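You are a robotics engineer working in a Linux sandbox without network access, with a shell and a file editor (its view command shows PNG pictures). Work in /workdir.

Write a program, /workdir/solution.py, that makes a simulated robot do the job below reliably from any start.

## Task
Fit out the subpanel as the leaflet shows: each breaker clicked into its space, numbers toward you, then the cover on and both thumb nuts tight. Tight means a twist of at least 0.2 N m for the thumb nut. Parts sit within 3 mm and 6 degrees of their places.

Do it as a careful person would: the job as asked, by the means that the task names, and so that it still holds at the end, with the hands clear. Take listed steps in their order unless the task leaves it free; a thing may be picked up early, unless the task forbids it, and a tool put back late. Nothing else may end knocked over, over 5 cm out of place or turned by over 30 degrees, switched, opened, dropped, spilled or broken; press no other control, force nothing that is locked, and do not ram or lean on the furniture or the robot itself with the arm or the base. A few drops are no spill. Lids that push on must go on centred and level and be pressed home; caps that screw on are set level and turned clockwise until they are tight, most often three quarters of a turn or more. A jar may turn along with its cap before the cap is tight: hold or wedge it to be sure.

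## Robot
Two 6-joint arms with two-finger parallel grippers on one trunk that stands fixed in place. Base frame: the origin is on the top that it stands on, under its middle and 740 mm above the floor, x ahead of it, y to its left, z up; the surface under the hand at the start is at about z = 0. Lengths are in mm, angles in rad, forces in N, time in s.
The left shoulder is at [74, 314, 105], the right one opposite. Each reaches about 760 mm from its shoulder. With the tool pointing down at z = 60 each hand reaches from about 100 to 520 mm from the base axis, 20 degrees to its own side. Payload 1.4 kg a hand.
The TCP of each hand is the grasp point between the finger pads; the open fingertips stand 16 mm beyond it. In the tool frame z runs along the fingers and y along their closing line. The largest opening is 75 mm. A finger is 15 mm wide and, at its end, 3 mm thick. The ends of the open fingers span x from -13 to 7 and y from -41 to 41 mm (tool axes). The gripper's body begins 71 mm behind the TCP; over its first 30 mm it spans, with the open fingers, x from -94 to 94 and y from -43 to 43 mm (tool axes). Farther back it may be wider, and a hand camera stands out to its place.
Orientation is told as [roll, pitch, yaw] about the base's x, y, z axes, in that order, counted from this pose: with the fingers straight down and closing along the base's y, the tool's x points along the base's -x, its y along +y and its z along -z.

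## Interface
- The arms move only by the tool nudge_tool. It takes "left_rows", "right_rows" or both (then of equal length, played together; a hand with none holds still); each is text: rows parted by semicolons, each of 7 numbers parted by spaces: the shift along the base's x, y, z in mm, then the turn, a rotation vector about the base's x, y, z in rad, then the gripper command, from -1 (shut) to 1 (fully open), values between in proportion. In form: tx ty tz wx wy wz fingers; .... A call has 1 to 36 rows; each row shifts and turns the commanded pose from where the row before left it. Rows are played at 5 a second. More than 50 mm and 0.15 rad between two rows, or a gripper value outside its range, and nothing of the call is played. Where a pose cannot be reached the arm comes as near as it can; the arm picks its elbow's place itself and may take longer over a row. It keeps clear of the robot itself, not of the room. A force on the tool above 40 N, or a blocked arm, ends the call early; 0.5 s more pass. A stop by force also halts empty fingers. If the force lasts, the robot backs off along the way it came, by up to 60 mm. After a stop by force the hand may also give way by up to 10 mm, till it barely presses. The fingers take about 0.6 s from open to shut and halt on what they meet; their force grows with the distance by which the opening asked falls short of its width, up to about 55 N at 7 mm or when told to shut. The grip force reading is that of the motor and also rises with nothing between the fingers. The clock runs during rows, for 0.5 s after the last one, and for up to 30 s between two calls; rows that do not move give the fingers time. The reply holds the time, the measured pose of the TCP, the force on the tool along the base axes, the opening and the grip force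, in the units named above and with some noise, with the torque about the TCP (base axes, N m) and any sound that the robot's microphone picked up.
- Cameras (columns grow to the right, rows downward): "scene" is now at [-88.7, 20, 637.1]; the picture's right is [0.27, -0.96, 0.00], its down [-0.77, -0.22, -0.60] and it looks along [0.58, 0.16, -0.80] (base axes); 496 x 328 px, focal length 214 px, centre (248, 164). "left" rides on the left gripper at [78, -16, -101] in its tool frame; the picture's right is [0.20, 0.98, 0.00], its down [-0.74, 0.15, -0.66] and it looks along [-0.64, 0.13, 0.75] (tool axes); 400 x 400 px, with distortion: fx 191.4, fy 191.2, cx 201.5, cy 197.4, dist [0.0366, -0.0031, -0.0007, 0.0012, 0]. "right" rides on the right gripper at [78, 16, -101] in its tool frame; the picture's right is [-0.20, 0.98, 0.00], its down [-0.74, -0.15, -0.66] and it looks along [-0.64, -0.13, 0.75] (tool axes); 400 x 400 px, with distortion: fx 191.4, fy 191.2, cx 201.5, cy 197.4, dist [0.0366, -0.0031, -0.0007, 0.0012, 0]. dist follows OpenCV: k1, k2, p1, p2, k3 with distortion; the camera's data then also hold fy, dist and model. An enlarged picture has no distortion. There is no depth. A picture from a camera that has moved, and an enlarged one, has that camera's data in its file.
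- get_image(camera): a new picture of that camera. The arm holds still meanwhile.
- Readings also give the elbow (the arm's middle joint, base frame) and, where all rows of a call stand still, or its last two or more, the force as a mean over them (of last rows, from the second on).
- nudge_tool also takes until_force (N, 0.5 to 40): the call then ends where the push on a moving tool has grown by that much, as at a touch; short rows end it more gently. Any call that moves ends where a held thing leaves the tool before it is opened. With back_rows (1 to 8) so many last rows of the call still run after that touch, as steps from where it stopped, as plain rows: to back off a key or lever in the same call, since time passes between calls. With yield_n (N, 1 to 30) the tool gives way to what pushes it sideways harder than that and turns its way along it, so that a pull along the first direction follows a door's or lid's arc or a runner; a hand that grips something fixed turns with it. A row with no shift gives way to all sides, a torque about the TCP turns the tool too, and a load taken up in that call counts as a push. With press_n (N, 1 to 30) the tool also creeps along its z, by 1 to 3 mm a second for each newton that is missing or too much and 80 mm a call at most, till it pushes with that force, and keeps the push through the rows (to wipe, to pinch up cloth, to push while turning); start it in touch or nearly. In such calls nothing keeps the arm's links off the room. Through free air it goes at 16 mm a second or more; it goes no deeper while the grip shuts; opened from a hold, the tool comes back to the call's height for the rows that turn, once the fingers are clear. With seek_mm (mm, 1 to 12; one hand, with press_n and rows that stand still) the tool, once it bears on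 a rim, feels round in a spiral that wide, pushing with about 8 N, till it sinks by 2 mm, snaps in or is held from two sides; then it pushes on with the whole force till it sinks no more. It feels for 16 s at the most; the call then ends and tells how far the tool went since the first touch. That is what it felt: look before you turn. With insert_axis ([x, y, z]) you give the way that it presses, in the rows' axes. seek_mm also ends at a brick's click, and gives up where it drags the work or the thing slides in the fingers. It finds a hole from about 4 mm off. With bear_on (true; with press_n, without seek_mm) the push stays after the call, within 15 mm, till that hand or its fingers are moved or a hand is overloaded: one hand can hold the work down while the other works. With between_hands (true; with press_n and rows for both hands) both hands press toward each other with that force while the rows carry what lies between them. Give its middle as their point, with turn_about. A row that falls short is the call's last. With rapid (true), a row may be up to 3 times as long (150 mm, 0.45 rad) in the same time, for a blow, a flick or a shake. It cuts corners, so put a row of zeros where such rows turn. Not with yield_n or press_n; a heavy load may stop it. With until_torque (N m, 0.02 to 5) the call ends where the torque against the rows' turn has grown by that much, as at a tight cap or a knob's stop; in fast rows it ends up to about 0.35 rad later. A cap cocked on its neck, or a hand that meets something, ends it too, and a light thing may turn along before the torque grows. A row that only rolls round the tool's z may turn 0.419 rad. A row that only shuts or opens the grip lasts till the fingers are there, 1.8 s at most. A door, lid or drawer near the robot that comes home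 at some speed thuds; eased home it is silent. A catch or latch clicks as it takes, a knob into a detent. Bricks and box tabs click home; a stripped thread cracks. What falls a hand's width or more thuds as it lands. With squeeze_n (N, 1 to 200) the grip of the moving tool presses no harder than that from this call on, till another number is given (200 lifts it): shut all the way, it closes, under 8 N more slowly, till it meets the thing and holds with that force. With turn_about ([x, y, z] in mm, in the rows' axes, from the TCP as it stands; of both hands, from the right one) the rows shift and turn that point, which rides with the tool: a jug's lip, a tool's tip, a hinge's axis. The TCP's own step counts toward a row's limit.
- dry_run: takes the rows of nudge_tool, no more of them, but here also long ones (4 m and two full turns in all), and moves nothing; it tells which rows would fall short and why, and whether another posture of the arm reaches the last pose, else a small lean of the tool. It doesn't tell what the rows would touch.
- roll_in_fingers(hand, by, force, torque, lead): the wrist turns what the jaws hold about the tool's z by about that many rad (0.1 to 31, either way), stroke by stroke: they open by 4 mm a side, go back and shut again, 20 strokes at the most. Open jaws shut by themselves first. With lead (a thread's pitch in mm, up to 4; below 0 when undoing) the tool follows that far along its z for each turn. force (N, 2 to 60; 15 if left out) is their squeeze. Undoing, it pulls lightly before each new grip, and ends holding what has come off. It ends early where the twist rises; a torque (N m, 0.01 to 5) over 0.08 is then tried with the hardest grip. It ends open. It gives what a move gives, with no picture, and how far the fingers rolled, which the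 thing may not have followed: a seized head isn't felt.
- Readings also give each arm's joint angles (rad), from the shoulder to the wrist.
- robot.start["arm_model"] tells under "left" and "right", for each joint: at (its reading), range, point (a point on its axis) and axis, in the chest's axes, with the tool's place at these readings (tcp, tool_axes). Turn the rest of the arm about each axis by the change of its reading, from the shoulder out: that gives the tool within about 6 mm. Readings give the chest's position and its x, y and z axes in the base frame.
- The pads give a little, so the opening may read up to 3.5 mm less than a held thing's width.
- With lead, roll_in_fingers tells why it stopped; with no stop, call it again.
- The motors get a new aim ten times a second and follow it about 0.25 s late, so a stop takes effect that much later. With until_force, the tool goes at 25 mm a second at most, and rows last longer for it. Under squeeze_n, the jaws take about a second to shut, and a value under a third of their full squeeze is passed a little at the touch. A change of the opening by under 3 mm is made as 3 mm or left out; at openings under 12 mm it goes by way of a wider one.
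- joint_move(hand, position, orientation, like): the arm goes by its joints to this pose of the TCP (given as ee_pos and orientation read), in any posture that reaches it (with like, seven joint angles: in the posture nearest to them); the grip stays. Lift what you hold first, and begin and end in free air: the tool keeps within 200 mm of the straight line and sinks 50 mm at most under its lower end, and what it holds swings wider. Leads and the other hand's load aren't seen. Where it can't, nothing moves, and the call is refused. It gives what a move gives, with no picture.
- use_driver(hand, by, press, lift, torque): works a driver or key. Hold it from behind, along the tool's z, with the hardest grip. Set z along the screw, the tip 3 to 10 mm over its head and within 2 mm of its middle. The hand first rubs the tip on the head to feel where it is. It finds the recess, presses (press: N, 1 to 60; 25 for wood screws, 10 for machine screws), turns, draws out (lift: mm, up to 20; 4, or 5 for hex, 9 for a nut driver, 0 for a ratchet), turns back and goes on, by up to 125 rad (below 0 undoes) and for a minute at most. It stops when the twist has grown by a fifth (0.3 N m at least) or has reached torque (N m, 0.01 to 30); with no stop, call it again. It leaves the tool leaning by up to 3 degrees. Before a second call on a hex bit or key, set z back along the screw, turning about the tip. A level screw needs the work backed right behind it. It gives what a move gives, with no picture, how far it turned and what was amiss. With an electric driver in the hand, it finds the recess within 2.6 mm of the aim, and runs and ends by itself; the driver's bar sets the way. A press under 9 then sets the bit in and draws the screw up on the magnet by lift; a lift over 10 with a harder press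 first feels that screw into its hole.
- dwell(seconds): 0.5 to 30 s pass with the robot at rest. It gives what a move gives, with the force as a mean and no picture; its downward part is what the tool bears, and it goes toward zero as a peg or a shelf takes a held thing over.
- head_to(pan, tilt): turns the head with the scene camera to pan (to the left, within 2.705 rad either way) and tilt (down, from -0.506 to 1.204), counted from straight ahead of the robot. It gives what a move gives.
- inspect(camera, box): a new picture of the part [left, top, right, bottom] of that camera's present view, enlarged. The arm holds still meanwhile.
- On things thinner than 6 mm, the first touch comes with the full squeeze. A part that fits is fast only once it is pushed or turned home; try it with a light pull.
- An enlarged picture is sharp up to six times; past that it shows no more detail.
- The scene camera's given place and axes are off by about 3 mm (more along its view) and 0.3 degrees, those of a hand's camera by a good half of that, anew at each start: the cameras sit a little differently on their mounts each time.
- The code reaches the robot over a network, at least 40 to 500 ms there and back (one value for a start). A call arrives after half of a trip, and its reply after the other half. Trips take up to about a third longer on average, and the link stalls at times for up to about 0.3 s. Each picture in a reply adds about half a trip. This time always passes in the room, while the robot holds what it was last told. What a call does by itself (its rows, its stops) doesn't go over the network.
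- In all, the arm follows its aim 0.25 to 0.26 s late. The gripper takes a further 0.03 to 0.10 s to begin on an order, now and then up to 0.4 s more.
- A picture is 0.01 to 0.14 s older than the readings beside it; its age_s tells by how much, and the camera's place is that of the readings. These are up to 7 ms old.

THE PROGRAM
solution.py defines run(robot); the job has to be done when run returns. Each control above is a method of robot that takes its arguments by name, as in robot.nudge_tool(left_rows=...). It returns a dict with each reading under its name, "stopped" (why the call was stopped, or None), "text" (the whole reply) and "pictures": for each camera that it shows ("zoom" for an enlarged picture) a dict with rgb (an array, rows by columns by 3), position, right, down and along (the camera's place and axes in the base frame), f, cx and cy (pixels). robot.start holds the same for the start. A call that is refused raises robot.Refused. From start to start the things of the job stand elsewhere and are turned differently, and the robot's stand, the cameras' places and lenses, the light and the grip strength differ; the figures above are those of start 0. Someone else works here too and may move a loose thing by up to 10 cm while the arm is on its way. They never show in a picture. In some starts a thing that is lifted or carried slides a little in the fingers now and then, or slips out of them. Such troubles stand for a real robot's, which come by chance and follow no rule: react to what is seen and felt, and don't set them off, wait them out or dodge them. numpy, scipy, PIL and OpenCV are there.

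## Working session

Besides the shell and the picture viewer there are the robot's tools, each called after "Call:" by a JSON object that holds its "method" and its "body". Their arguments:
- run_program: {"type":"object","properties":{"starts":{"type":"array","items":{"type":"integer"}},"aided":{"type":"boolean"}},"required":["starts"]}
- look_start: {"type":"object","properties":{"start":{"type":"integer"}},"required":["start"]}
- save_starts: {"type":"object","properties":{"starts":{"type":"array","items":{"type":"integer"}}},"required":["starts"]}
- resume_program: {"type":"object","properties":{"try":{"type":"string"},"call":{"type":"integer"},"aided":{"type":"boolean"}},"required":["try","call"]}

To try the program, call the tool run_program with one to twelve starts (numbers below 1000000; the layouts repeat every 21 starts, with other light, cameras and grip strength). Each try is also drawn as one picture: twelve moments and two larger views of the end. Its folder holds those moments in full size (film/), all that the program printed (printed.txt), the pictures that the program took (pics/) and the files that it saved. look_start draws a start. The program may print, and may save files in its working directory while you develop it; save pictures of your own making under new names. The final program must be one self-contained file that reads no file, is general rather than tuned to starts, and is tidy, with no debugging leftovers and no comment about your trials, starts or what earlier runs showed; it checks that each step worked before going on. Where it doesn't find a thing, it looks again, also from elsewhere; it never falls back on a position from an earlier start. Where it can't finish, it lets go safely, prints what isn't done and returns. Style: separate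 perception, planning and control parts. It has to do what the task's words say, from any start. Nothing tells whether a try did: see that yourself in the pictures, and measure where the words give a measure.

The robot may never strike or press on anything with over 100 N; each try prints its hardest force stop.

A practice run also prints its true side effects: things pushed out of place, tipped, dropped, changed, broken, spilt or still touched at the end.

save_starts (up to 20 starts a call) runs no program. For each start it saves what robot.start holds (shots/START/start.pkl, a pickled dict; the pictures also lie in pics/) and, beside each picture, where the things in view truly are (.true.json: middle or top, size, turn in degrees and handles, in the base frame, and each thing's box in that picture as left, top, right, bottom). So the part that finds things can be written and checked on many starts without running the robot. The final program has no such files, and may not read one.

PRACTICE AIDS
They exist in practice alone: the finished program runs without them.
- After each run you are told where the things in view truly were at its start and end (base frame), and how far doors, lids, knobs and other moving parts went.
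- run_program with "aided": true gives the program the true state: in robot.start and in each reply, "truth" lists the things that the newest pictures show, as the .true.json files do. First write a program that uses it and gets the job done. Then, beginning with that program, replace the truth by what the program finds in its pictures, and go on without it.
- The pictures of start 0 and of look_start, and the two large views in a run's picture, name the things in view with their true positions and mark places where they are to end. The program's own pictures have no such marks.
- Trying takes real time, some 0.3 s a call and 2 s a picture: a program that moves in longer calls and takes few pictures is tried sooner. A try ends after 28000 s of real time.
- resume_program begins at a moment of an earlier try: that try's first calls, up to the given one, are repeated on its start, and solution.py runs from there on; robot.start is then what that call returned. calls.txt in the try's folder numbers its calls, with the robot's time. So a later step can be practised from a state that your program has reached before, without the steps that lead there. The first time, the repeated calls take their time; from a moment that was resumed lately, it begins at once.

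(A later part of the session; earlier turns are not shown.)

```bash
cd /workdir && cat src/job.py
```

```text
SPACES = [("green", 1.5), ("red", 3), ("blue", 4), ("white", 5), ("red", 6), ("yellow", 7), ("blue", 8)]
WEIGHTS = {"cover": 3.0, "nut": 0.3, "green": 1.5}


class Trouble(Exception):
    """A step went wrong in a way that a fresh look and another attempt may mend."""


def raised(T, height):
    return pose(None, UP * height) @ T


class Hand:
    """Takes, carries and puts down things with the working arm."""

    def __init__(self, arm, eyes, planner):
        self.arm, self.eyes, self.planner = arm, eyes, planner
        self.thing, self.grip, self.held = None, None, None

    def follow(self, path, **options):
        if path is None:
            raise Trouble("no way for the arm")
        arrived = self.arm.follow(path, **options)
        if self.thing is not None:
            self.thing.T = self.arm.pose() @ self.held
            if self.arm.gap < 0.5 * self.grip.width:
                self.eyes.things.remove(self.thing)
                self.let_go()
                raise Trouble("it slipped out of the fingers")
        if not arrived:
            raise Trouble("the arm was stopped")

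    def go(self, T, speed=35.0):
        """Go to a tool pose round everything that is in the way, leaning if the reach demands it."""
        arm, goal = self.arm, self.planner.reach(T)
        load = None if self.thing is None else (self.thing.kind, self.held)
        ways = (self.planner.route(arm.q, goal, max(arm.gap, arm.opening), load, [self.thing], room)
                for room in ((22, 10) if goal is not None else ()))
        arm.drag += 0.5 * (Arm.DRAG - arm.drag)
        self.follow(next((way for way in ways if way is not None), None), speed=speed)

    def slide(self, T, speed=10.0, **options):
        """Go straight to a tool pose."""
        self.follow(self.arm.line(T), speed=speed, **options)

    def rise(self, height=55.0):
        """Go straight up as far as the reach allows, then on by leaning."""
        start = self.arm.pose()
        for first in (height, 25.0, 12.0, 0.0):
            path, top = self.arm.line(raised(start, first)), self.planner.above(start, height)
            if path is not None:
                return self.follow(path + ([] if top is None or first == height else [self.arm.solve(top)[0]]), speed=12)

    def let_go(self):
        self.arm.open_to(self.arm.gap + 16 if self.arm.gap > 10 else FULL_GAP)
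        self.thing = self.arm.load = None

    def approach(self, thing, tool):
        """Look at a thing from above the pose in which the tool is to meet it. Gives its pose as seen."""
        self.go(self.planner.above(tool, 55))
        seen = self.eyes.look_at(thing)
        if seen is None:
            raise Trouble(f"the {thing.kind} is no longer where it was")
        return seen

    def grasp(self, thing, grip, seen):
        arm, tool = self.arm, seen @ grip.T
        near = raised(tool, 28) if arm.line(raised(tool, 28)) else self.planner.above(tool, 28)
        self.follow(near is not None and arm.line(near) or [arm.solve(tool)[0]], speed=15)
        arm.settle(near, PAD, tolerance=1.5, tries=2)
        self.slide(tool, speed=8)
        miss = arm.settle(tool, PAD, tolerance=1.3, tries=2)
        print("grasp", thing.kind, dg(miss), arm.force)  #D
        if miss[2] < -5:
            raise Trouble("the fingers came down on something")
        arm.open_to(0, 2)
        if abs(arm.gap - grip.width) > (3.5 if grip.steady else 9):
            print("gap", arm.gap)  #D
            arm.open_to(grip.opening)
            raise Trouble("the grip missed")
        held = inv(arm.pose()) @ seen @ grip.T @ inv(grip.held)
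        held[1, 3] = inv(grip.held)[1, 3]
        self.thing, self.grip, self.held = thing, grip, held
        arm.load = WEIGHTS.get(thing.kind, 0.8), apply(held, [0, 0, 10])
        self.rise(40)
        print("lifted", arm.gap, arm.force, 'lag', (arm.command - arm.motor - arm.sag(arm.q)) * 1000)  #D
        self.see_load(spread(2, 2) if grip.steady else spread(3, [4, 4, 12]))

    def see_load(self, cov, view=None):
        """Measure how the thing lies in the fingers."""
        view = view or self.eyes.view_of(self.thing)
        around = carried(cov, inv(pose(None, apply(inv(self.held), PAD))))
        held = self.eyes.in_hand(view, self.thing, self.held, around)
        if held is None:
            held = self.eyes.in_hand(view, self.thing, self.held, 9 * around)
        if held is not None:
            self.held = held
        self.thing.T = self.arm.pose() @ self.held

    def put_down(self, spot):
        arm, thing = self.arm, self.thing
        self.go(self.planner.above(spot @ inv(self.held), 25))
        self.see_load(spread(1.5, 2))
        tool = spot @ inv(self.held)
        self.slide(raised(tool, 8))
        arm.settle(raised(tool, 8), self.held[:3, 3], tolerance=2, tries=2)
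        self.slide(raised(tool, -4), speed=5)
        arm.load = None
        self.follow([arm.q], rest=0)
        thing.T, thing.doubt = level(thing.T), 4.0
        self.let_go()
        self.rise()

    def drag(self, cover):
        """Draw the cover nearer with the fingertips."""
        arm, plan = self.arm, self.planner.drag_for(cover)
        if plan is not None:
            arm.open_to(0, 1)
            seen = self.approach(cover, plan[0])
            plan = self.planner.drag_for(cover)
        if plan is None:
            raise Trouble("the cover is out of reach")
        tool, shift = plan
        tip = FINGERTIP[(FINGERTIP @ tool[2, :3]).argmin()]
        print("drag", apply(inv(cover.T) @ tool, tip), shift, np.arccos(-tool[2, 2]))  #D
        self.go(raised(tool, 14))
        arm.settle(raised(tool, 10), tip, tolerance=2.5, tries=2)
        self.slide(raised(tool, -3), speed=5)
        start, way = arm.pose(), unit(shift)
        arm.press(-9 * UP, tip)
        self.follow(arm.line(pose(None, shift) @ start, start), speed=9, push=(4 * way - 9 * UP, tip))
        went = np.linalg.norm(arm.pose()[:2, 3] - start[:2, 3])
        print("  dragged", went, arm.force)  #D
        cover.T, cover.doubt = dragged(cover.T, apply(inv(cover.T) @ start, tip)[:2], way[:2], 0.93 * went, 0.9)[-1], 16.0
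        self.follow([arm.q], rest=0)
        self.rise(70)
        if self.eyes.look_at(cover) is None:
            raise Trouble("the cover didn't follow the fingers")

    def take(self, thing, goal):
        """Get a thing into a grip with which it can be set at its goal, moving it or its neighbours first if need be."""
        planner, looked, seen = self.planner, None, None
        for _ in range(14):
            if thing not in self.eyes.things:
                raise Trouble(f"the {thing.kind} is no longer where it was")
            move = planner.next_move(thing, goal)
            if move is None and thing.kind == "cover":
                self.drag(thing)
                continue
            if move is None:
                raise Trouble(f"the {thing.kind} is out of reach")
            item, grip, spot = move
            tool = item.T @ grip.T
            print("move", item.kind, desc(grip), None if spot is None else spot[:2, 3])  #D
            offset = twist_between(planner.above(tool, 55), self.arm.pose())
            if self.arm.opening != grip.opening:
                self.arm.open_to(grip.opening, 1)
            if looked is not item or np.linalg.norm(offset[:3]) > 20 or np.linalg.norm(offset[3:]) > 0.25:
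                looked, seen = item, self.approach(item, tool)
                continue
            self.grasp(item, grip, seen)
            if spot is None:
                return
            if not planner.allows(spot @ inv(self.held), grip.opening, planner.obstacles([item])):
                other = planner.spot_for(item, [(grip, inv(self.held))], GRIPS[item.kind][:12], yaw_of(goal))
                spot = level(seen) if other is None else other[1]
            self.put_down(spot)
            looked = None
        raise Trouble(f"no good grip on the {thing.kind}")


class Job:
    """The steps of the leaflet, each checked before the next."""

    def __init__(self, robot):
        self.arms = [Arm(robot, side) for side in ("left", "right")]
        self.eyes = Eyes(robot, self.arms)
        self.hand = self.planner = None

    @property
    def arm(self):
        return self.arms[0]

    @property
    def panel(self):
        return self.eyes.all("panel")[0]

    def prepare(self):
        """Find everything, choose the arm, and teach it its errors over the panel."""
        eyes = self.eyes
        views = eyes.survey()
        if not eyes.all("panel") or not eyes.all("leaflet"):
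            raise Trouble("the panel or its leaflet isn't in sight")
        self.arms.sort(key=lambda arm: np.linalg.norm(arm.kin.base - self.panel.T[:3, 3]))
        self.planner = Planner(*self.arms, eyes.things)
        feet = [arm.kin.base[:2] for arm in self.arms]
        self.planner.table = table_outline(views, feet + [np.zeros(2)] + [thing.T[:2, 3] for thing in eyes.things])
        self.hand = Hand(self.arm, eyes, self.planner)
        self.arm.open_to(66, 1)
        for x, lean in ((-30, 0.3), (60, 0.0)):
            tools = [self.panel.T @ flat_pose(0, 0, turn) @ pose(None, (x, 0, 0)) @ Grip(0, lean, 125, 0).T for turn in (0, np.pi)]
            self.hand.go(max(tools, key=lambda T: self.arm.solve(T)[1] + 9 * (self.planner.reach(T) is not None)))
            if eyes.sight_panel(eyes.hand_view()) is None:
                raise Trouble("the hand's camera doesn't see the panel")

    def search(self, kind):
        """Look for missing things from the head and from places all over the table, until one of this kind is free."""
        eyes, base = self.eyes, self.arm.kin.base
        places = [T for T in (self.panel.T @ flat_pose(x, y, 0) for x in (250, -250, 430, -430, 0) for y in (0, -190, 170))
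                  if self.planner.on_table(T[:2, 3]) > 20]
        for count, place in enumerate([None] + places):
            if any(not thing.fitted for thing in eyes.all(kind)):
                return
            if place is not None:
                out = place[:3, 3] - base
                at = base + unit(out) * np.clip(np.linalg.norm(out) - 60, 230, 520) + UP * 170
                try:
                    self.hand.go(pose(rot(UP * np.arctan2(out[1], out[0])) @ TOOL_DOWN, at))
                except Trouble:
                    continue
                eyes.look_round()
            if count % 3 == 0 and kind in eyes.missing():
                eyes.survey()
        raise Trouble(f"no {kind} is in sight")

    def fetch(self, kind, place):
        """Take the nearest loose thing of a kind, to be set at a place in the panel."""
        self.search(kind)
        thing = min((thing for thing in self.eyes.all(kind) if not thing.fitted),
                    key=lambda thing: np.linalg.norm(thing.T[:3, 3] - self.arm.kin.base))
        self.hand.take(thing, self.panel.T @ place)
        return thing

    def sight(self, points=None):
        """Measure the panel and the held thing in one picture. Gives the panel's pose as the hand sees it."""
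        hand = self.hand
        view = self.eyes.hand_view(None if points is None else apply(self.panel.T, points), 10)
        seen = self.eyes.sight_panel(view, hand.thing)
        if seen is None:
            raise Trouble("the panel isn't where it was")
        if hand.thing is not None:
            hand.see_load(spread(1, 1.2), view)
        return seen

    def fit_breaker(self, colour, space):
        hand, arm = self.hand, self.arm
        place = pose(None, ((space - 4.5) * PITCH, 0, SEAT_Z))
        breaker = self.fetch(colour, place)
        aside = pose(None, (min(space - 1.5, 1) * 11, 0, 0))
        hand.go(raised(self.panel.T @ aside @ place, 88) @ inv(hand.held))
        seen = self.sight()
        hand.go(raised(seen @ aside @ place, 28) @ inv(hand.held), speed=15)
        region = apply(place, [(x, y, z) for x in (-45, 45) for y in (-66, 66) for z in (0, 80)])
        for attempt in range(5):
            seen = self.sight(region)
            for _ in range(2):
                arm.settle(raised(seen @ place, 20) @ inv(hand.held), hand.held[:3, 3], tolerance=0.7, tries=5)
                seen = self.sight(region)
                miss = twist_between(raised(seen @ place, 20), arm.pose() @ hand.held)
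                print("  aligned", dg(miss))  #D
                if np.abs(miss[:2]).max() < 0.8:
                    break
            hand.slide(raised(seen @ place, -2) @ inv(hand.held), speed=7)
            miss = twist_between(seen @ place, arm.pose() @ hand.held)
            print("  down", dg(miss), arm.force)  #D
            if miss[2] < 7 and self.click(seen @ place):
                break
            hand.slide(raised(seen @ place, 24) @ inv(hand.held))
        else:
            raise Trouble(f"the {colour} breaker doesn't go into its space")
        hand.follow([arm.q], rest=0)
        breaker.T, breaker.fitted = self.panel.T @ place, True
        hand.let_go()
        hand.rise(45)

    def click(self, seat):
        """Press the held breaker home. Gives whether it clicked."""
        arm, hand = self.arm, self.hand
        arm.heard = ""
        for force in (12, 20, 27, 33):
            arm.press(-force * UP, apply(hand.held, [0, 0, 30]))
            print("  press", force, dg(twist_between(seat, arm.pose() @ hand.held)), arm.force, arm.heard)  #D
            if "click" in arm.heard:
                return True
        return True

    def steps(self):
        yield "finding the parts", self.prepare
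        for colour, space in SPACES:
            yield f"the {colour} breaker in space {int(space)}", lambda: self.fit_breaker(colour, space)

    def recover(self):
        """Get back to an empty hand in free air."""
        hand = self.hand
        if hand is None:
            return
        hand.rise(40)
        if hand.thing is not None:
            found = self.planner.spot_for(hand.thing, [(hand.grip, inv(hand.held))], GRIPS[hand.thing.kind][:12], yaw_of(self.panel.T))
            if found is not None:
                hand.put_down(found[1])


def run(robot):
    job = Job(robot)
    for name, step in job.steps():
        for _ in range(6):
            try:
                print("=== %s  t=%.0f" % (name, job.arm.reply["time_s"]))  #D
                step()
                break
            except Trouble as trouble:
                print(f"Trouble with {name}: {trouble}.")
                job.recover()
        else:
            print(f"Not done: {name}, and the steps after it.")
            return
    print("Done.")
```

```bash
cd /workdir && cat src/arm.py
```

```text
class Arm:
    """One arm: where its tool truly is, and moves that allow for the friction in its joints."""

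    DRAG = np.array([5, 18, 14, 11, 9, 9]) * 1e-3
    PLAY = np.array([2.7, 0, 0, 0, 1.7, 0]) * 1e-3
    STIFFNESS = np.array([80, 80, 80, 10, 10, 10]) * 1e3

    def __init__(self, robot, side):
        self.robot, self.side = robot, side
        self.kin = Kinematics(robot.start["arm_model"][side], np.array(robot.start["chest position"], float))
        self.errors = np.zeros(12)
        self.errors_cov = np.diag([0.008, 0.012, 0.012, 0.045, 0.03, 0.045, 8, 8, 5, 3, 3, 2]) ** 2
        self.q, self.heard, self.load = None, "", None
        self.read(robot.start)
        self.command, self.opening = self.motor.copy(), self.gap
        self.drag = np.array([self.DRAG, self.DRAG])
        self.lens = View(robot.start["pictures"][side])
        self.camera = inv(self.reading) @ self.lens.T
        joints = [*self.kin.points[1:4], apply(self.kin.tool, self.kin.wrist)]
        self.limbs = [[capsule(a, b, 46)] for a, b in zip(joints, joints[1:])]
        self.wrist = [capsule(self.kin.wrist + [0, 0, 45], self.kin.wrist, 40)]

    def read(self, reply):
        self.reply, side = reply, self.side
        turn = Rotation.from_euler("xyz", reply[side + "_orientation"]).as_matrix()
        self.reading = pose(turn @ TOOL_DOWN, reply[side + "_ee_pos"])
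        angles = np.array(reply[side + "_joint angles"])[Kinematics.JOINTS]
        self.motor = np.clip(self.kin.inverse(self.reading)[0], angles - 0.001, angles + 0.001)
        self.q = self.motor if self.q is None else np.clip(self.q, self.motor - self.PLAY, self.motor + self.PLAY)
        self.gap, self.force = reply[side + "_finger_gap"], np.array(reply[side + "_contact_force"])
        self.heard += " ".join(f"{key} {value}" for key, value in reply.items() if "sound" in key)
        if odd(reply): print("   REPLY", odd(reply))  #D

    def pose(self, q=None, errors=None):
        """The tool's true pose at these link angles, as far as the pictures have taught it."""
        e = self.errors if errors is None else errors
        return pose(None, e[6:9]) @ self.kin.forward((self.q if q is None else q) + e[:6]) @ pose(None, e[9:])

    def solve(self, T):
        """The link angles that truly give this tool pose, and their margin to the arm's limits."""
        e = self.errors
        q, margin = self.kin.inverse(pose(None, -e[6:9]) @ T @ pose(None, -e[9:]))
        q = q - e[:6]
        return q, min(margin, self.kin.margin(q), (q[2] + self.kin.fore_bend - 0.1) / 3)

    def learn(self, tool, cov):
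        """Take in that the tool is truly at this pose, known with this covariance."""
        here = self.pose()
        steps = np.diag([1e-4] * 6 + [0.1] * 6)
        H = np.stack([twist_between(here, self.pose(errors=self.errors + d)) / d.sum() for d in steps], 1)
        S = H @ self.errors_cov @ H.T + cov + spread(0.8, 0.25)
        gain = self.errors_cov @ H.T @ np.linalg.inv(S)
        self.errors = self.errors + gain @ twist_between(here, tool)
        self.errors_cov = self.errors_cov - gain @ S @ gain.T

    def doubt(self):
        """The covariance of the tool's pose."""
        here = self.pose()
        steps = np.diag([1e-4] * 6 + [0.1] * 6)
        H = np.stack([twist_between(here, self.pose(errors=self.errors + d)) / d.sum() for d in steps], 1)
        return H @ self.errors_cov @ H.T + spread(1.5, 0.4)

    def solids(self):
        """The arm's parts as a scene."""
        links = pose(None, self.errors[6:9]) @ self.kin.links(self.q + self.errors[:6])
        return list(zip(self.limbs, links[1:4])) + [(FOOT, pose(None, self.kin.base)),
                                                    (gripper_solids(self.gap) + self.wrist, self.pose())]

    def send(self, commands, **options):
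        """Play commanded joint angles, one set a row."""
        grip = np.clip(2 * self.opening / FULL_GAP - 1, -1, 1)
        for first in range(0, len(commands), 36):
            rows, last = [], self.kin.forward(self.command)
            for q in commands[first:first + 36]:
                T = self.kin.forward(q)
                step = np.r_[T[:3, 3] - last[:3, 3], rotvec(T[:3, :3] @ last[:3, :3].T), grip]
                rows.append(" ".join("%.5f" % value for value in step))
                last, self.command = T, q
            self.read(self.robot.nudge_tool(**{self.side + "_rows": ";".join(rows)}, **options))
            if self.reply["stopped"] or any("out of reach" in key for key in self.reply):
                self.come_to_rest()
                return False
        return True

    def come_to_rest(self):
        """After a move that was cut short, make the command agree with where the arm is."""
        where = {name: self.reply[f"{self.side}_{key}"]
                 for name, key in (("position", "ee_pos"), ("orientation", "orientation"), ("like", "joint angles"))}
        self.command = self.motor.copy()
        try:
            self.read(self.robot.joint_move(hand=self.side, **where))
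        except self.robot.Refused:
            print("   joint_move refused")  #D
            pass

    def bend(self, q, force, point):
        """How far the command has to lie beyond these angles for a point of the tool (tool frame) to exert a force."""
        at = apply(self.kin.forward(q + self.errors[:6]), point)
        return self.kin.jacobian(q + self.errors[:6], at)[:3].T @ force / self.STIFFNESS

    def sag(self, q):
        """The bend that bears the load (its weight and its middle in the tool frame)."""
        return np.zeros(6) if self.load is None else self.bend(q, UP * self.load[0], self.load[1])

    def press(self, force, point, rows=4):
        """Push with a point of the tool from where the arm is."""
        self.send(list(np.linspace(self.command, self.motor + self.bend(self.q, force, point), rows + 1)[1:]))

    def lead(self, way):
        return (self.PLAY + np.where(way > 0, self.drag[0], self.drag[1])) * np.sign(way)

    def follow(self, path, speed=30.0, rest=1, push=None, **options):
        """Go through link angles at about so many mm a row, leading each joint by its friction."""
        commands, at = [], self.q
        lead = np.clip(self.command - self.q - self.sag(self.q), self.lead(-np.ones(6)), self.lead(np.ones(6)))
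        for goal in path:
            lead = np.where(np.abs(goal - at) > 0.0015, self.lead(goal - at), lead)
            start = commands[-1] if commands else self.command
            bend = self.sag(goal) if push is None else self.bend(goal, *push)
            end = np.clip(goal + lead + bend, self.kin.limits[:, 0] + 0.004, self.kin.limits[:, 1] - 0.004)
            T = self.kin.forward(np.linspace(start, end, 9))
            shift = np.linalg.norm(np.diff(T[:, :3, 3], axis=0), axis=1).max() * 8
            turn = max(np.linalg.norm(rotvec(a[:3, :3] @ b[:3, :3].T)) for a, b in zip(T, T[1:])) * 8
            count = int(max(shift / speed, turn / min(0.12, speed / 120), np.abs(end - start).max() / 0.15)) + 1
            commands += list(np.linspace(start, end, count + 1)[1:])
            at, self.q = goal, goal
        return self.send(commands + commands[-1:] * rest, **options)

    def settle(self, T, point=(0, 0, 0), tolerance=0.6, tries=6):
        """Bring a point of the tool (tool frame) to where the pose T has it. Gives what is left of the error."""
        scale = np.array([1, 1, 0.5, 60, 60, 60])
        for attempt in range(tries + 1):
            here = self.pose()
            error = np.r_[apply(T, point) - apply(here, point), rotvec(T[:3, :3] @ here[:3, :3].T)]
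            if np.linalg.norm(error * scale) < tolerance or attempt == tries:
                return error
            J = self.kin.jacobian(self.q + self.errors[:6], apply(here, point) - self.errors[6:9]) * scale[:, None]
            step = self.best_step(J, error * scale)
            if not step.any():
                return error
            goal, before = self.q + step, self.q
            if not self.follow([goal], rest=2):
                return error
            for j in np.flatnonzero(step):
                way = int(step[j] < 0)
                short = (goal[j] - self.q[j]) * np.sign(step[j])
                stuck = abs(self.q[j] - before[j]) < 0.001
                self.drag[way, j] = np.clip(self.drag[way, j] + (0.8 if stuck else 0.5) * short,
                                            0.2 * self.DRAG[j], 2.5 * self.DRAG[j])

    @staticmethod
    def best_step(J, error):
        """The joint step that mends an error with the fewest joints, since each one that moves adds its own jerk."""
        jerk = np.linalg.norm(J, axis=0) * 0.0015
        best, least = np.zeros(6), error @ error
        for mask in range(1, 64):
            used = [j for j in range(6) if mask >> j & 1]
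            step = np.zeros(6)
            step[used] = np.linalg.lstsq(J[:, used], error, rcond=None)[0]
            cost = np.sum((J @ step - error) ** 2) + np.sum(jerk[used] ** 2)
            if cost < least and np.abs(step[used]).min() > 0.0016:
                best, least = step, cost
        return best

    def line(self, T, start=None, spacing=8.0):
        """Link angles along the straight way to a tool pose, or None where that leaves the arm's reach."""
        start = self.pose() if start is None else start
        shift, turn = T[:3, 3] - start[:3, 3], rotvec(T[:3, :3] @ start[:3, :3].T)
        count = int(max(np.linalg.norm(shift) / spacing, np.linalg.norm(turn) / 0.08)) + 1
        solved = [self.solve(pose(rot(turn * s) @ start[:3, :3], start[:3, 3] + shift * s))
                  for s in np.arange(1, count + 1) / count]
        return [q for q, _ in solved] if min(margin for _, margin in solved) > 0 else None

    def open_to(self, gap, rows=3, **options):
        self.opening = gap
        self.send([self.command] * rows, **options)

    def view(self, box=None):
        """A picture from the hand's camera, placed where the tool truly is."""
        if box is None:
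            view = View(self.robot.get_image(camera=self.side)["pictures"][self.side])
        else:
            view = View(self.robot.inspect(camera=self.side, box=[int(v) for v in box])["pictures"]["zoom"])
        view.T = self.pose() @ self.camera
        return view
```

```bash
cd /workdir && cat src/plan.py
```

```text
from itertools import islice


def breaker_hulls(colour):
    w = 24.8 if colour == "green" else 12.2
    return [box((-w, w), (-38, 38), (0, SHOULDER_Z), None), box((-w, w), (-22, 22), (SHOULDER_Z, 71), None)]


def panel_hulls():
    hulls = [box((-155, 155), (-107, 107), (0, 18), None), box((-135, 135), (-95, 95), (18, 43), None)]
    for s in (-1, 1):
        hulls += [box((s * 132, s * 135), (-95, 95), (18, RIM_Z), None), box((-135, 135), (s * 92, s * 95), (18, RIM_Z), None)]
    return hulls + [box((x - r, x + r), (y - r, y + r), (18, z), None) for x, y in STUDS for r, z in ((8, RIM_Z), (3, STUD_Z))]


HULLS = {"panel": panel_hulls(),
         "cover": [box((-135, 135), (-95, 95), (0, 3), None), box((-106, 106), (-27, 27), (3, 21), None)],
         "nut": [cylinder(0, 0, 13, (0, 16), None, 8)],
         "leaflet": [Solid([(x, y, z) for x in (-212, 212) for y, z in ((-97, 0), (110, 0), (50, 267), (60, 267))], None)],
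         **{colour: breaker_hulls(colour) for colour in PAINT}}
FINGERTIP = np.array([(-7, 0, 17.5), (5, 0, 17.5), (7, 0, 5), (-13, 0, 5)])
PAD = np.array([-1.0, 0.0, 10.0])


def load_balls(kind):
    """Balls (x, y, z, radius) that stand for a carried thing, in its own frame."""
    if kind == "cover":
        return np.array([(x, y, 1.5, 1.5) for x in np.linspace(-135, 135, 12) for y in np.linspace(-95, 95, 9)])
    if kind == "nut":
        return np.array([(x, y, 5, 5) for x in (-7, 7) for y in (-7, 7)])
    w = 19 if kind == "green" else 6
    return np.array([(x, y, z, 6) for x in (-w, 0, w) for y in (-33, -11, 11, 33) for z in (6, 23, 40)])


def hand_balls(gap, camera):
    """Balls (x, y, z, radius) that cover the gripper and its camera, in the tool frame."""
    finger = [(3, 2, 14, 2.5), (-5, 2, 14, 2.5), (4, 3, 5, 3.5), (-10, 3, 5, 4), (2, 4, -8, 5), (-17, 5, -8, 6),
              (0, 7, -24, 8), (-26, 8, -24, 9), (-3, 10, -42, 11), (-25, 10, -42, 11), (-46, 10, -42, 11)]
    finger += [(x, 13, -62, 14) for x in (-6, -31, -56, -81)]
    balls = [(x, s * (gap / 2 + y), z, r) for x, y, z, r in finger for s in (-1, 1)]
    balls += [(x, y, -87, 18) for x in (-77, -44, -11) for y in (-27, 0, 27)]
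    balls += [(-44, 0, z, 33) for z in (-115, -145)]
    balls += [(*(camera + [6, 0, -8]), 17.5)] + [(x, camera[1] * x / 84, x / 5 - 128, 7) for x in (5, 25, 45, 62)]
    return np.array(balls, float)


class Grip:
    """A way to take a thing. T: the tool's pose in the thing's frame; held: the same once the pads have squared it."""

    def __init__(self, turn, lean, floor, width, at=(0.0, 0.0), skew=0.0, cost=0.0):
        R = rot(UP * turn) @ rot([0, lean, 0]) @ np.diag([1.0, -1.0, -1.0])
        pad = np.array([*at, floor - ((FINGERTIP - PAD) @ R[2]).min()])
        self.held = pose(R, pad - R @ PAD)
        self.T = pose(None, pad) @ flat_pose(0, 0, skew) @ pose(None, -pad) @ self.held
        self.width, self.opening = width, min(width + 22 + 70 * abs(skew), FULL_GAP)
        self.cost = cost + abs(lean - 0.08) + abs(skew) + np.linalg.norm(at) / 100
        self.steady = abs(lean) < 0.42 and not (cost or skew or any(at))


def grips_for(kind):
    leans = np.r_[np.arange(-0.12, 1.0, 0.1), np.arange(1.04, 1.3, 0.05)]
    if kind == "cover":
        grips = [Grip(turn, lean, 4.0, 53) for turn in (0, np.pi) for lean in leans[:9]]
    elif kind == "nut":
        grips = [Grip(turn, lean, 2.0, 25) for turn in np.arange(12) * np.pi / 6 for lean in leans[:10]]
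    else:
        grips = [Grip(turn, lean, SHOULDER_Z + 0.8, 44, skew=skew, cost=2 * abs(skew))
                 for turn in (0, np.pi) for lean in leans for skew in (0, -0.2, 0.2, -0.35, 0.35)]
        grips += [Grip(turn, lean, floor, 49.4 if kind == "green" else 24, (0, y), skew, 0.15)
                  for turn in (np.pi / 2, -np.pi / 2) for lean in leans for skew in (0, -0.25, 0.25, -0.5, 0.5, -0.7, 0.7)
                  for y, floor in ((0, 40), (0, 49), (12, 47), (-12, 47), (25, 30), (-25, 30))]
    return sorted(grips, key=lambda grip: grip.cost)


def dragged(T, point, way, length, swing):
    """The poses that the cover passes when a fingertip on this point of it is drawn along a way (a unit vector)."""
    gyration, step, poses = 88.0, 10.0, [T]
    while len(poses) <= length / step:
        lever = T[:2, :2] @ point
        turn = swing * step * (lever[0] * way[1] - lever[1] * way[0]) / (gyration ** 2 + lever @ lever)
        turned = flat_pose(0, 0, yaw_of(T) + turn)
        T = pose(turned[:3, :3], np.r_[T[:2, 3] + lever + step * way - turned[:2, :2] @ point, 0])
        poses.append(T)
    return np.array(poses)


GRIPS = {kind: grips_for(kind) for kind in ("cover", "nut", *PAINT)}


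class Obstacles:
    """The convex solids of a scene, for telling distances quickly."""

    def __init__(self, scene):
        planes = [solid.planes @ inv(T) for solids, T in scene for solid in solids]
        self.planes, self.starts = np.concatenate(planes), np.cumsum([0] + [len(p) for p in planes[:-1]])

    def apart(self, points):
        """About how far each point is from the nearest solid; never more than it truly is."""
        return np.maximum.reduceat(points @ self.planes[:, :3].T + self.planes[:, 3], self.starts, axis=-1).min(-1)


class Planner:
    """Grips, free spots and free ways for one arm among the things on the table."""

    def __init__(self, arm, idle, things):
        self.arm, self.things = arm, things
        p = arm.kin.points
        wrist = apply(arm.kin.tool, arm.kin.wrist)
        self.arm_balls = [(2, np.array([(*(p[2] + (p[3] - p[2]) * s), 38) for s in (0.2, 0.4, 0.6, 0.8, 1)])),
                          (3, np.array([(*wrist, 42), (*(wrist + (p[4] - wrist) * 1.4), 36)]))]
        self.fixed = [(MAST, np.eye(4)), (FOOT, pose(None, arm.kin.base))] + idle.solids()
        self.table = None

    def obstacles(self, ignore=()):
        return Obstacles(self.fixed + [(HULLS[thing.kind], thing.T) for thing in self.things if thing not in ignore])

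    def clearance(self, path, gap, obstacles, load=None, tips=True, table=True):
        """For each set of link angles, the least distance from the arm, hand and load to anything."""
        arm, q = self.arm, np.atleast_2d(path)
        links, tool = pose(None, arm.errors[6:9]) @ arm.kin.links(q + arm.errors[:6]), arm.pose(q)
        hand = hand_balls(gap, arm.camera[:3, 3])
        groups = [(tool, hand if tips else hand[hand[:, 2] < -15])] + [(links[:, j], b) for j, b in self.arm_balls]
        if load is not None:
            groups.append((tool @ load[1], load_balls(load[0])))
        centres = np.concatenate([b[:, :3] @ T[:, :3, :3].transpose(0, 2, 1) + T[:, None, :3, 3] for T, b in groups], 1)
        radii = np.concatenate([b[:, 3] for _, b in groups])
        return (np.minimum(obstacles.apart(centres), centres[..., 2] if table else np.inf) - radii).min(1)

    def reach(self, T, most=1.3):
        """Link angles for the tool pose, leaning outward as little as its reach demands."""
        out = unit((T[:3, 3] - self.arm.kin.base) * [1, 1, 0])
        for lean in np.arange(0, most + 0.01, 0.04):
            q, margin = self.arm.solve(pose(rot(np.cross(out, UP) * lean) @ T[:3, :3], T[:3, 3]))
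            if margin > 0.04:
                return q
        return None

    def above(self, T, height):
        """The tool pose from which to come down to T: higher by so much, and drawn in or leant as its reach demands."""
        out = unit((T[:3, 3] - self.arm.kin.base) * [1, 1, 0])
        for lean, back in ((0, 0), (0, 0.3), (0.1, 0), (0.2, 0), (0.1, 0.5), (0.3, 0.3)):
            raised = pose(rot(np.cross(out, UP) * lean) @ T[:3, :3], T[:3, 3] + height * (UP - back * out))
            if self.arm.solve(raised)[1] > 0.04:
                return raised
        return None

    def allows(self, tool, gap, obstacles, rise=15.0, room=6.0):
        """Whether the hand can be at this pose, and go straight up from there."""
        path = []
        for up in (0, rise):
            q, margin = self.arm.solve(pose(None, UP * up) @ tool)
            if margin < 0.05:
                return False
            path.append(q)
        return (self.clearance(path, gap, obstacles, tips=False).min() > room
                and self.clearance(path, gap, obstacles).min() > 0 and self.above(tool, 55) is not None)

    def takes(self, kind, T, grips, obstacles, room=6.0):
        """Those of the grips that the hand can take on a thing that stands at T."""
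        own = Obstacles([(HULLS[kind], np.eye(4))])
        for grip in grips:
            if self.allows(T @ grip.T, grip.opening, obstacles, room=room):
                balls = hand_balls(grip.opening, self.arm.camera[:3, 3])
                if (own.apart(apply(grip.T, balls[:, :3])) - balls[:, 3]).min() > -0.5:
                    yield grip

    def on_table(self, xy):
        """How far points lie inside the table's outline."""
        return -(xy @ self.table[:, :2].T + self.table[:, 2]).max(-1)

    def spots(self, thing, goal_yaw):
        """Free places on the table to which a thing could be moved, the handiest first."""
        xy, base, yaw = GRID[::7, ::7].reshape(-1, 2), self.arm.kin.base[:2], yaw_of(thing.T)
        xy = xy[(self.on_table(xy) > (110 if thing.kind == "cover" else 70)) & (np.linalg.norm(xy - base, axis=1) < 620)]
        obstacles, balls, found = self.obstacles([thing]), load_balls(thing.kind), []
        for turn in np.r_[wrap(goal_yaw - yaw) * np.array([0, 0.5, 1]), -0.5, 0.5]:
            for p in xy:
                T = flat_pose(*p, yaw + turn)
                room = (obstacles.apart(apply(T, balls[:, :3])) - balls[:, 3]).min()
                if room > 20:
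                    found.append((np.linalg.norm(p - thing.T[:2, 3]) + 60 * abs(wrap(goal_yaw - yaw - turn))
                                  - 4 * min(room, 55) + 2 * abs(np.linalg.norm(p - base) - 380), T))
        return [T for _, T in sorted(found, key=lambda spot: spot[0])]

    def spot_for(self, thing, holds, goal_grips, goal_yaw, suits=lambda T: True):
        """One of the holds (grip, tool pose on the thing) and a spot to put the thing, where a goal grip can follow."""
        obstacles = self.obstacles([thing])
        for T in self.spots(thing, goal_yaw)[:600] if holds else ():
            grip = next((g for g, held in holds if self.allows(T @ held, g.opening, obstacles, room=8)), None)
            if grip and suits(T) and next(self.takes(thing.kind, T, goal_grips, obstacles, 14), None):
                return grip, T
        return None

    def goal_grips(self, thing, goal):
        """The grips with which a thing can be set at its goal."""
        obstacles = self.obstacles([thing])
        return [grip for grip in GRIPS[thing.kind] if grip.steady and self.allows(goal @ grip.T, grip.opening, obstacles, 25, 3)]

    def staging(self, thing, goal_grips, goal_yaw, suits=lambda T: True):
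        picks = islice(self.takes(thing.kind, thing.T, GRIPS[thing.kind], self.obstacles([thing])), 6)
        return self.spot_for(thing, [(grip, grip.held) for grip in picks], goal_grips, goal_yaw, suits)

    def next_move(self, thing, goal):
        """What to take next, with which grip, and where to put it down on the way (None: carry it to its goal)."""
        grips = self.goal_grips(thing, goal)
        direct = next(self.takes(thing.kind, thing.T, grips, self.obstacles([thing])), None)
        if direct:
            return thing, direct, None
        staged = self.staging(thing, grips, yaw_of(goal))
        if staged:
            return thing, *staged
        loose = [other for other in self.things if other.kind in GRIPS and not other.fitted]
        for grip in islice(self.takes(thing.kind, thing.T, GRIPS[thing.kind], self.obstacles(loose)), 3):
            def clear_of(kind, T):
                return self.allows(thing.T @ grip.T, grip.opening, Obstacles([(HULLS[kind], T)]))

            def well_clear_of(kind, T):
                q = self.arm.solve(thing.T @ grip.T)[0]
                return self.clearance(q, grip.opening, Obstacles([(HULLS[kind], T)]), table=False)[0] > 30
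            for other in loose:
                if other is not thing and not clear_of(other.kind, other.T):
                    steady = [g for g in GRIPS[other.kind] if g.steady]
                    staged = self.staging(other, steady, yaw_of(goal), lambda T: well_clear_of(other.kind, T))
                    if staged:
                        return other, *staged
        return None

    def fingertip_poses(self, point):
        """Tool poses, steepest first, that put the shut fingers' tip on a point."""
        out = point - self.arm.kin.base
        for lean in np.arange(0.1, 1.0, 0.1):
            for roll in (0, 1.5, -1.5, 0.8, -0.8):
                R = rot(UP * np.arctan2(out[1], out[0])) @ rot([0, -lean, 0]) @ TOOL_DOWN @ rot(UP * roll)
                yield pose(R, point - R @ FINGERTIP[(FINGERTIP @ R[2]).argmin()])

    def drag_for(self, cover):
        """A tool pose with its fingertips on the cover, and the shift that best draws the cover within reach."""
        obstacles, with_cover, base = self.obstacles([cover]), self.obstacles(), self.arm.kin.base
        rim = np.array([(x, y, 2) for x, y, _, _ in load_balls("cover") if abs(x) > 134 or abs(y) > 94])
        at_first = obstacles.apart(apply(cover.T, rim)).min()
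        wrists = np.array([apply(Grip(turn, 0.3, 4.0, 53).T, self.arm.kin.wrist) for turn in (0, np.pi)])
        options = []
        for point in np.array([(x, y) for x in (-105, -55, 0, 55, 105) for y in (-63, 63)], float):
            tools = [T for T in self.fingertip_poses(apply(cover.T, [*point, 3.5])) if self.allows(T, 0, with_cover)][:6]
            for angle in np.arange(24) * np.pi / 12 if tools else ():
                way = np.array([np.cos(angle), np.sin(angle)])
                paths = np.array([dragged(cover.T, point, way, 220, swing) for swing in (1.0, 0.6)])
                room = obstacles.apart(rim @ paths[..., :3, :3].swapaxes(-1, -2) + paths[..., None, :3, 3]).min((0, 2))
                fine = (room >= np.minimum(22, at_first - 1 + np.arange(len(room)))) & (self.on_table(paths[0, :, :2, 3]) > 80)
                for n in range(3, len(room) if fine.all() else fine.argmin(), 2):
                    far = np.linalg.norm((apply(paths[0, n], wrists) - base)[:, :2], axis=1).min()
                    options.append((max(far, 400) - 0.7 * min(room[n], 60) + 0.5 * n, tools, np.r_[way * 10 * n, 0]))
        for _, tools, shift in sorted(options, key=lambda option: option[0]):
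            for T in tools:
                if all(self.allows(pose(None, shift * s) @ T, 0, obstacles, room=10) for s in (1, 0.75, 0.5, 0.25)):
                    return T, shift
        return None

    def route(self, start, goal, gap, load=None, ignore=(), room=22.0):
        """Link angles to pass through from start to goal, keeping room round the arm. None: no way found."""
        obstacles, limits = self.obstacles(ignore), self.arm.kin.limits
        ends = np.array([start, goal])
        at_ends = self.clearance(ends, gap, obstacles, load)
        lever = np.array([400, 450, 350, 240, 200, 120])

        def free(a, b):
            path = np.linspace(a, b, int(np.linalg.norm((b - a) * lever) / 14) + 2)
            away = np.linalg.norm((path[:, None] - ends) * lever, axis=2)
            needed = np.minimum(room, (at_ends - 1 + 0.12 * away).min(1))
            return (self.clearance(path, gap, obstacles, load) >= needed).all()

        def lifted(q):
            T = self.arm.pose(q)
            inward = unit((self.arm.kin.base - T[:3, 3]) * [1, 1, 0])
            found = [self.reach(pose(None, UP * up + inward * back) @ T)
                     for back in (0, 70, 140) for up in (40, 90, 150, 220)]
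            return [q] + [v for v in found if v is not None and free(q, v)]

        def length(path):
            return np.linalg.norm(np.diff(path, axis=0) * lever, axis=1).sum()

        if free(start, goal):
            return [goal]
        firsts, lasts = lifted(start), lifted(goal)
        for a, b in sorted(((a, b) for a in firsts for b in lasts), key=lambda v: length([start, *v, goal])):
            if free(a, b):
                return [v for v in (a, b) if v is not start and v is not goal] + [goal]
        random, ways = np.random.default_rng(0), []
        for _ in range(150):
            via = start + (goal - start) * random.uniform() + random.normal(size=6) * [0.15, 0.4, 0.4, 0.4, 0.3, 0.3]
            via = np.clip(via - [0, 0.3, 0, 0, 0, 0], limits[:, 0] + 0.1, limits[:, 1] - 0.1)
            if self.arm.solve(self.arm.pose(via))[1] > 0.05:
                a = next((v for v in firsts if free(v, via)), None)
                b = None if a is None else next((v for v in lasts if free(via, v)), None)
                if b is not None:
                    ways.append([v for v in (a, via, b) if v is not start and v is not goal] + [goal])
            if len(ways) > 3:
                break
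        return min(ways, key=lambda way: length([start] + way), default=None)
```

```bash
cd /workdir && cat src/eyes.py src/models.py src/dbg.py build.sh
```

```text
KINDS = ["leaflet", "panel", "cover", "green", "red", "red", "blue", "blue", "yellow", "white", "nut", "nut"]


class Thing:
    """Something on the table: its pose, how many mm that may be off, and whether it sits in the panel."""

    def __init__(self, kind, T, doubt):
        self.kind, self.T, self.doubt, self.fitted = kind, T, doubt, False


def level(T):
    return flat_pose(*T[:2, 3], yaw_of(T))


class Eyes:
    """Keeps the list of the things on the table true to what the cameras see."""

    def __init__(self, robot, arms):
        self.robot, self.arms, self.things = robot, arms, []

    @property
    def arm(self):
        return self.arms[0]

    def all(self, kind):
        return [thing for thing in self.things if thing.kind == kind]

    def missing(self):
        return [kind for i, kind in enumerate(KINDS) if KINDS[:i].count(kind) >= len(self.all(kind))]

    def scene(self, without=()):
        return [(SOLIDS[thing.kind], thing.T) for thing in self.things if thing not in without]

    def prepared(self, view):
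        view.shades = shades(view.blurred(0.7))
        view.robot = [(MAST, np.eye(4))] + [part for arm in self.arms for part in arm.solids()]
        return view

    def survey(self):
        """Look over the table with the head's camera for the things that are missing. Gives the wide views."""
        wide, near = [], []
        for pan in (0.45, -0.45):
            self.robot.head_to(pan=pan, tilt=0.95)
            wide.append(self.prepared(View(self.robot.get_image(camera="scene")["pictures"]["scene"])))
            w, h = (int(v) for v in wide[-1].size)
            for x, y in ((0, 0), (0.46, 0), (0, 0.46), (0.46, 0.46)):
                part = [int(x * w), int(y * h), int((x + 0.54) * w), int((y + 0.54) * h)]
                near.append(self.prepared(View(self.robot.inspect(camera="scene", box=part)["pictures"]["zoom"])))
        self.collect(wide, near, 9.0)
        return wide

    def collect(self, wide, near, doubt):
        for kind in self.missing():
            T = find(wide if kind in LARGE else near, kind, self.scene())
            if T is not None:
                self.things.append(Thing(kind, T, doubt))
                print("found", kind, T[:2, 3].round(), round(np.degrees(yaw_of(T))))  #D

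    def hand_view(self, points=None, margin=0.0):
        """A picture from the working hand, enlarged round these points if any are given."""
        arm = self.arm
        if points is None:
            return self.prepared(arm.view())
        local = apply(inv(arm.pose() @ arm.camera), points)
        uv, size = arm.lens.pixels(local), arm.lens.size
        low, high = np.clip(uv.min(0), 0, size), np.clip(uv.max(0), 0, size)
        side = np.clip((high - low).max() + 2 * margin * arm.lens.f[0] / max(local[:, 2].min(), 60), 80, size.min())
        corner = np.clip((low + high - side) / 2, 0, size - side)
        return self.prepared(arm.view(np.r_[corner, corner + side]) if side < 0.85 * size.min() else arm.view())

    def view_of(self, thing):
        corners = np.concatenate([solid.vertices for solid in SOLIDS[thing.kind]])
        return self.hand_view(apply(thing.T, corners), 8 + 2 * thing.doubt)

    def fit(self, view, thing, cov, held=None):
        """A standing thing's pose in a view of the hand, in which all the table may seem a little shifted."""
        riders = [other for other in self.things if other.fitted and thing.kind == "panel"]
        solids = SOLIDS[thing.kind] + [s.moved(inv(thing.T) @ rider.T) for rider in riders for s in SOLIDS[rider.kind]]
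        rest = self.scene([thing, held] + riders) + [(TABLE, np.eye(4))]
        in_hand = [] if held is None else [(SOLIDS[held.kind], held.T)]
        cov = cov + carried(self.arm.doubt(), inv(self.arm.pose()) @ thing.T)
        return locate([view], solids, thing.T, cov,
                      lambda T: [(parts, T @ inv(thing.T) @ S) for parts, S in rest] + view.robot + in_hand)

    def confirm(self, view, thing):
        """The fit of a loose thing near where it was last seen, and whether it is to be believed."""
        fit = self.fit(view, thing, resting(thing.doubt, 0.6 * thing.doubt))
        others = self.scene([thing]) + view.robot
        return fit, fit.count > 12 and fit.support > 0.45 and likeness(view, thing.kind, fit.T, others) > 0.25

    def look_at(self, thing):
        """Look at a loose thing and what lies round it. Gives its pose as the hand sees it, or None if it has gone."""
        view = self.view_of(thing)
        fit, there = self.confirm(view, thing)
        print("look", thing.kind, round(fit.support, 2), fit.count, there, dg(twist_between(thing.T, fit.T)))  #D
        if there and thing.kind != "nut":
            T = fit.T @ flat_pose(0, 0, np.pi)
            others = self.scene([thing]) + view.robot + [(TABLE, fit.T)]
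            turned = settle([view], SOLIDS[thing.kind], T, T, spread(1, 1), lambda _: others, 4.0)
            fit = turned if turned.support > fit.support + 0.04 else fit
            print("   turned", round(turned.support, 2))  #D
        if there:
            thing.T, thing.doubt = level(fit.T), 3.0
        else:
            self.things.remove(thing)
        self.look_round(thing)
        return fit.T if there else None

    def look_round(self, known=None):
        """Bring the loose things in the hand's view up to date, and seek the missing ones in it."""
        view = self.hand_view()
        for thing in list(self.things):
            near = np.linalg.norm(thing.T[:3, 3] - self.arm.pose()[:3, 3]) < 260
            if near and thing is not known and thing.kind in GRIPS and not thing.fitted:
                fit, there = self.confirm(view, thing)
                if there and fit.count > 25:
                    thing.T, thing.doubt = level(fit.T), min(thing.doubt, 5.0)
                elif fit.count > 50 and fit.support < 0.3:
                    print("gone", thing.kind, round(fit.support, 2), fit.count)  #D
                    self.things.remove(thing)
        self.collect([view], [view], 6.0)

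    def sight_panel(self, view, held=None):
        """The panel's pose as the hand sees it, or None. It is the mark from which the arm learns its own errors."""
        panel, arm = self.all("panel")[0], self.arm
        fit = self.fit(view, panel, resting(0.3, 0.1), held)
        print("panel", round(fit.support, 2), fit.count, dg(twist_between(panel.T, fit.T)))  #D
        if fit.support < 0.4 or fit.count < 60:
            return None
        seen = inv(arm.pose()) @ fit.T
        arm.learn(panel.T @ inv(seen), carried(fit.cov, inv(seen)))
        view.T = arm.pose() @ arm.camera
        return arm.pose() @ seen

    def in_hand(self, view, thing, held, cov):
        """The pose of a held thing in the tool's frame, or None if it isn't seen there."""
        tool = self.arm.pose()
        others = self.scene([thing]) + [(gripper_solids(self.arm.gap), tool), (TABLE, np.eye(4))]
        fit = locate([view], SOLIDS[thing.kind], tool @ held, cov, lambda _: others)
        print("in hand", round(fit.support, 2), fit.count, dg(twist_between(tool @ held, fit.T)))  #D
        return inv(tool) @ fit.T if fit.support > 0.35 and fit.count > 20 else None
WOOD, STEEL, BLACK, BRASS = (140, 100, 72), (155, 155, 158), (48, 46, 48), (185, 140, 45)
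PAINT = {"red": (190, 45, 40), "green": (45, 125, 60), "blue": (45, 80, 165),
         "yellow": (205, 165, 40), "white": (205, 200, 195)}
PITCH, SEAT_Z, RIM_Z, STUD_Z = 25.4, 26.0, 74.0, 90.0
SHOULDER_Z, BOSS_Z, FULL_GAP = 46.2, 62.4, 75.0
STUDS = [(-108.0, -70.0), (85.0, 70.0)]


def panel_solids():
    solids = [box((-155, 155), (-107, 107), (0, 18), (172, 142, 95)),
              box((-134, 134), (-94, 94), (18, 21), (100, 100, 104), False),
              box((-108, 108), (-39, 39), (21, 26), (58, 56, 58), False),
              box((-104.1, 104.1), (9, 27.2), (25.9, 26.4), (195, 105, 58)),
              box((-101.3, 101.3), (-66.9, -48.6), (21, 22.1), (170, 166, 162)),
              box((-115, 49.5), (66.1, 76.1), (21, 33.5), (175, 172, 172))]
    for s in (-1, 1):
        solids += [box((s * 134.7, s * 132.1), (-89, 89), (18, RIM_Z), STEEL),
                   box((-129, 129), (s * 94.8, s * 92.2), (18, RIM_Z), STEEL),
                   box((-108, 108), (s * 39, s * 41.9), (21, 36.8), BLACK, s < 0)]
        solids += [box((s * 128.5, s * 135), (t * 88.5, t * 95), (18, RIM_Z), None) for t in (-1, 1)]
    for x in (np.arange(8) - 3.5) * PITCH:
        solids.append(box((x - 0.6, x + 0.6), (12.1, 24.1), (26.4, 43), (150, 62, 32)))
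    for x in (np.arange(7) - 3) * PITCH:
        solids.append(box((x - 0.5, x + 0.5), (-66.8, -48.7), (22, 22.12), (115, 112, 110)))
    for x, y in STUDS:
        solids += [cylinder(x, y, 8.1, (21, 74.4), STEEL), cylinder(x, y, 2.8, (74.4, STUD_Z), (235, 232, 230), 8)]
    return solids


def breaker_solids(colour):
    extra = PITCH / 2 if colour == "green" else 0.0
    w = 12 + extra
    return [box((-w, w), (-38, 38), (0, SHOULDER_Z), BLACK),
            box((-w, w), (-22, 22), (SHOULDER_Z, BOSS_Z), PAINT[colour]),
            box((3.8 - w, w - 3.8), (-2.8, 18.3), (61, BOSS_Z + 0.1), BLACK),
            box((5 - w, w - 5), (-0.4, 7.9), (BOSS_Z, 71), BLACK)] + [
        cylinder(x, -30.2, 3.6, (SHOULDER_Z, 47), (170, 168, 168), 8) for x in sorted({extra, -extra})]


def cover_solids():
    solids = [box((-45, 85), (-82, -58), (2, 3.1), (205, 198, 188)), box((-45, 85), (-58, -42), (2, 3.1), (215, 130, 35))]
    for s in (-1, 1):
        solids += [box((-135, 135), (s * 23.6, s * 95), (0, 3), STEEL), box((s * 103.2, s * 135), (-23.7, 23.7), (0, 3), STEEL),
                   box((s * 103.2, s * 106.1), (-26.5, 26.5), (3, 20.8), STEEL),
                   box((-103.2, 103.2), (s * 23.6, s * 26.5), (3, 20.8), STEEL)]
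    return solids + [cylinder(x, y, 4.1, (2, 3.05), (70, 55, 45), 12) for x, y in STUDS]


def nut_solids():
    return [cylinder(0, 0, 12.6, (0, 16), BRASS), cylinder(0, 0, 3.2, (15, 16.05), (60, 35, 15), 12)]


def leaflet_solids():
    return [Solid([(x, y + d, z) for x in (-211, 211) for y, z in ((-95, 0), (54, 265)) for d in (0, 2)], (170, 160, 145))]


def gripper_solids(gap):
    """What the gripper hides from its own camera, in the tool frame."""
    finger = [(-13, 0, 17), (4, 0, 17), (-13, 4, 17), (4, 4, 17), (-15, 0, 0), (9, 0, 0), (-15, 8, 0), (9, 8, 0),
              (-60, 0, -71), (25, 0, -71), (-60, 45, -71), (25, 45, -71)]
    return [Solid([(x, s * (gap / 2 + y), z) for x, y, z in finger], None) for s in (-1, 1)] + [
        box((-90, 10), (-94, 94), (-130, -68), None)]


TABLE = [box((-1500, 1500), (-1500, 1500), (-50, 0), WOOD, False)]
SOLIDS = {"panel": panel_solids(), "cover": cover_solids(), "nut": nut_solids(), "leaflet": leaflet_solids(),
          **{colour: breaker_solids(colour) for colour in PAINT}}


def capsule(a, b, radius):
    corners = np.array([(x, y, z) for x in (-1, 0, 1) for y in (-1, 0, 1) for z in (-1, 0, 1) if x or y or z])
    return Solid(np.concatenate([end + radius * unit(corners) for end in (a, b)]), None)


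MAST = [cylinder(2, 0, 56, (0, 25), None), box((-38, 38), (-38, 38), (0, 110), None),
        capsule(np.array([0.0, 0, 90]), np.array([-140.0, 0, 500]), 22)]
FOOT = [box((-42, 42), (-103, 103), (0, 22), None), cylinder(0, 0, 50, (0, 150), None, 8)]
np.set_printoptions(precision=1,suppress=True,linewidth=160)
def dg(t): return np.r_[t[:3],np.degrees(t[3:])]
def odd(reply):
    return {k:v for k,v in reply.items() if not k.startswith(('left_','right_','chest','head','left j','right j')) and k not in('text','pictures','truth','time_s','arm_model') and v is not None}
def desc(g):
    z=g.T[:3,2]; y=g.held[:3,1]; sk=np.linalg.norm(rotvec(g.T[:3,:3]@g.held[:3,:3].T))
    return ('A' if abs(y[1])>.7 else 'B')+f'{np.arccos(-z[2]):.1f}'+(f's{sk:.1f}' if sk>.01 else '')
#!/bin/bash
cd /workdir; cat src/kin.py src/dbg.py src/cam.py src/fit.py src/models.py src/find.py src/eyes.py src/plan.py src/arm.py src/job.py "$@" > solution.py; python3 -c "import solution"
```

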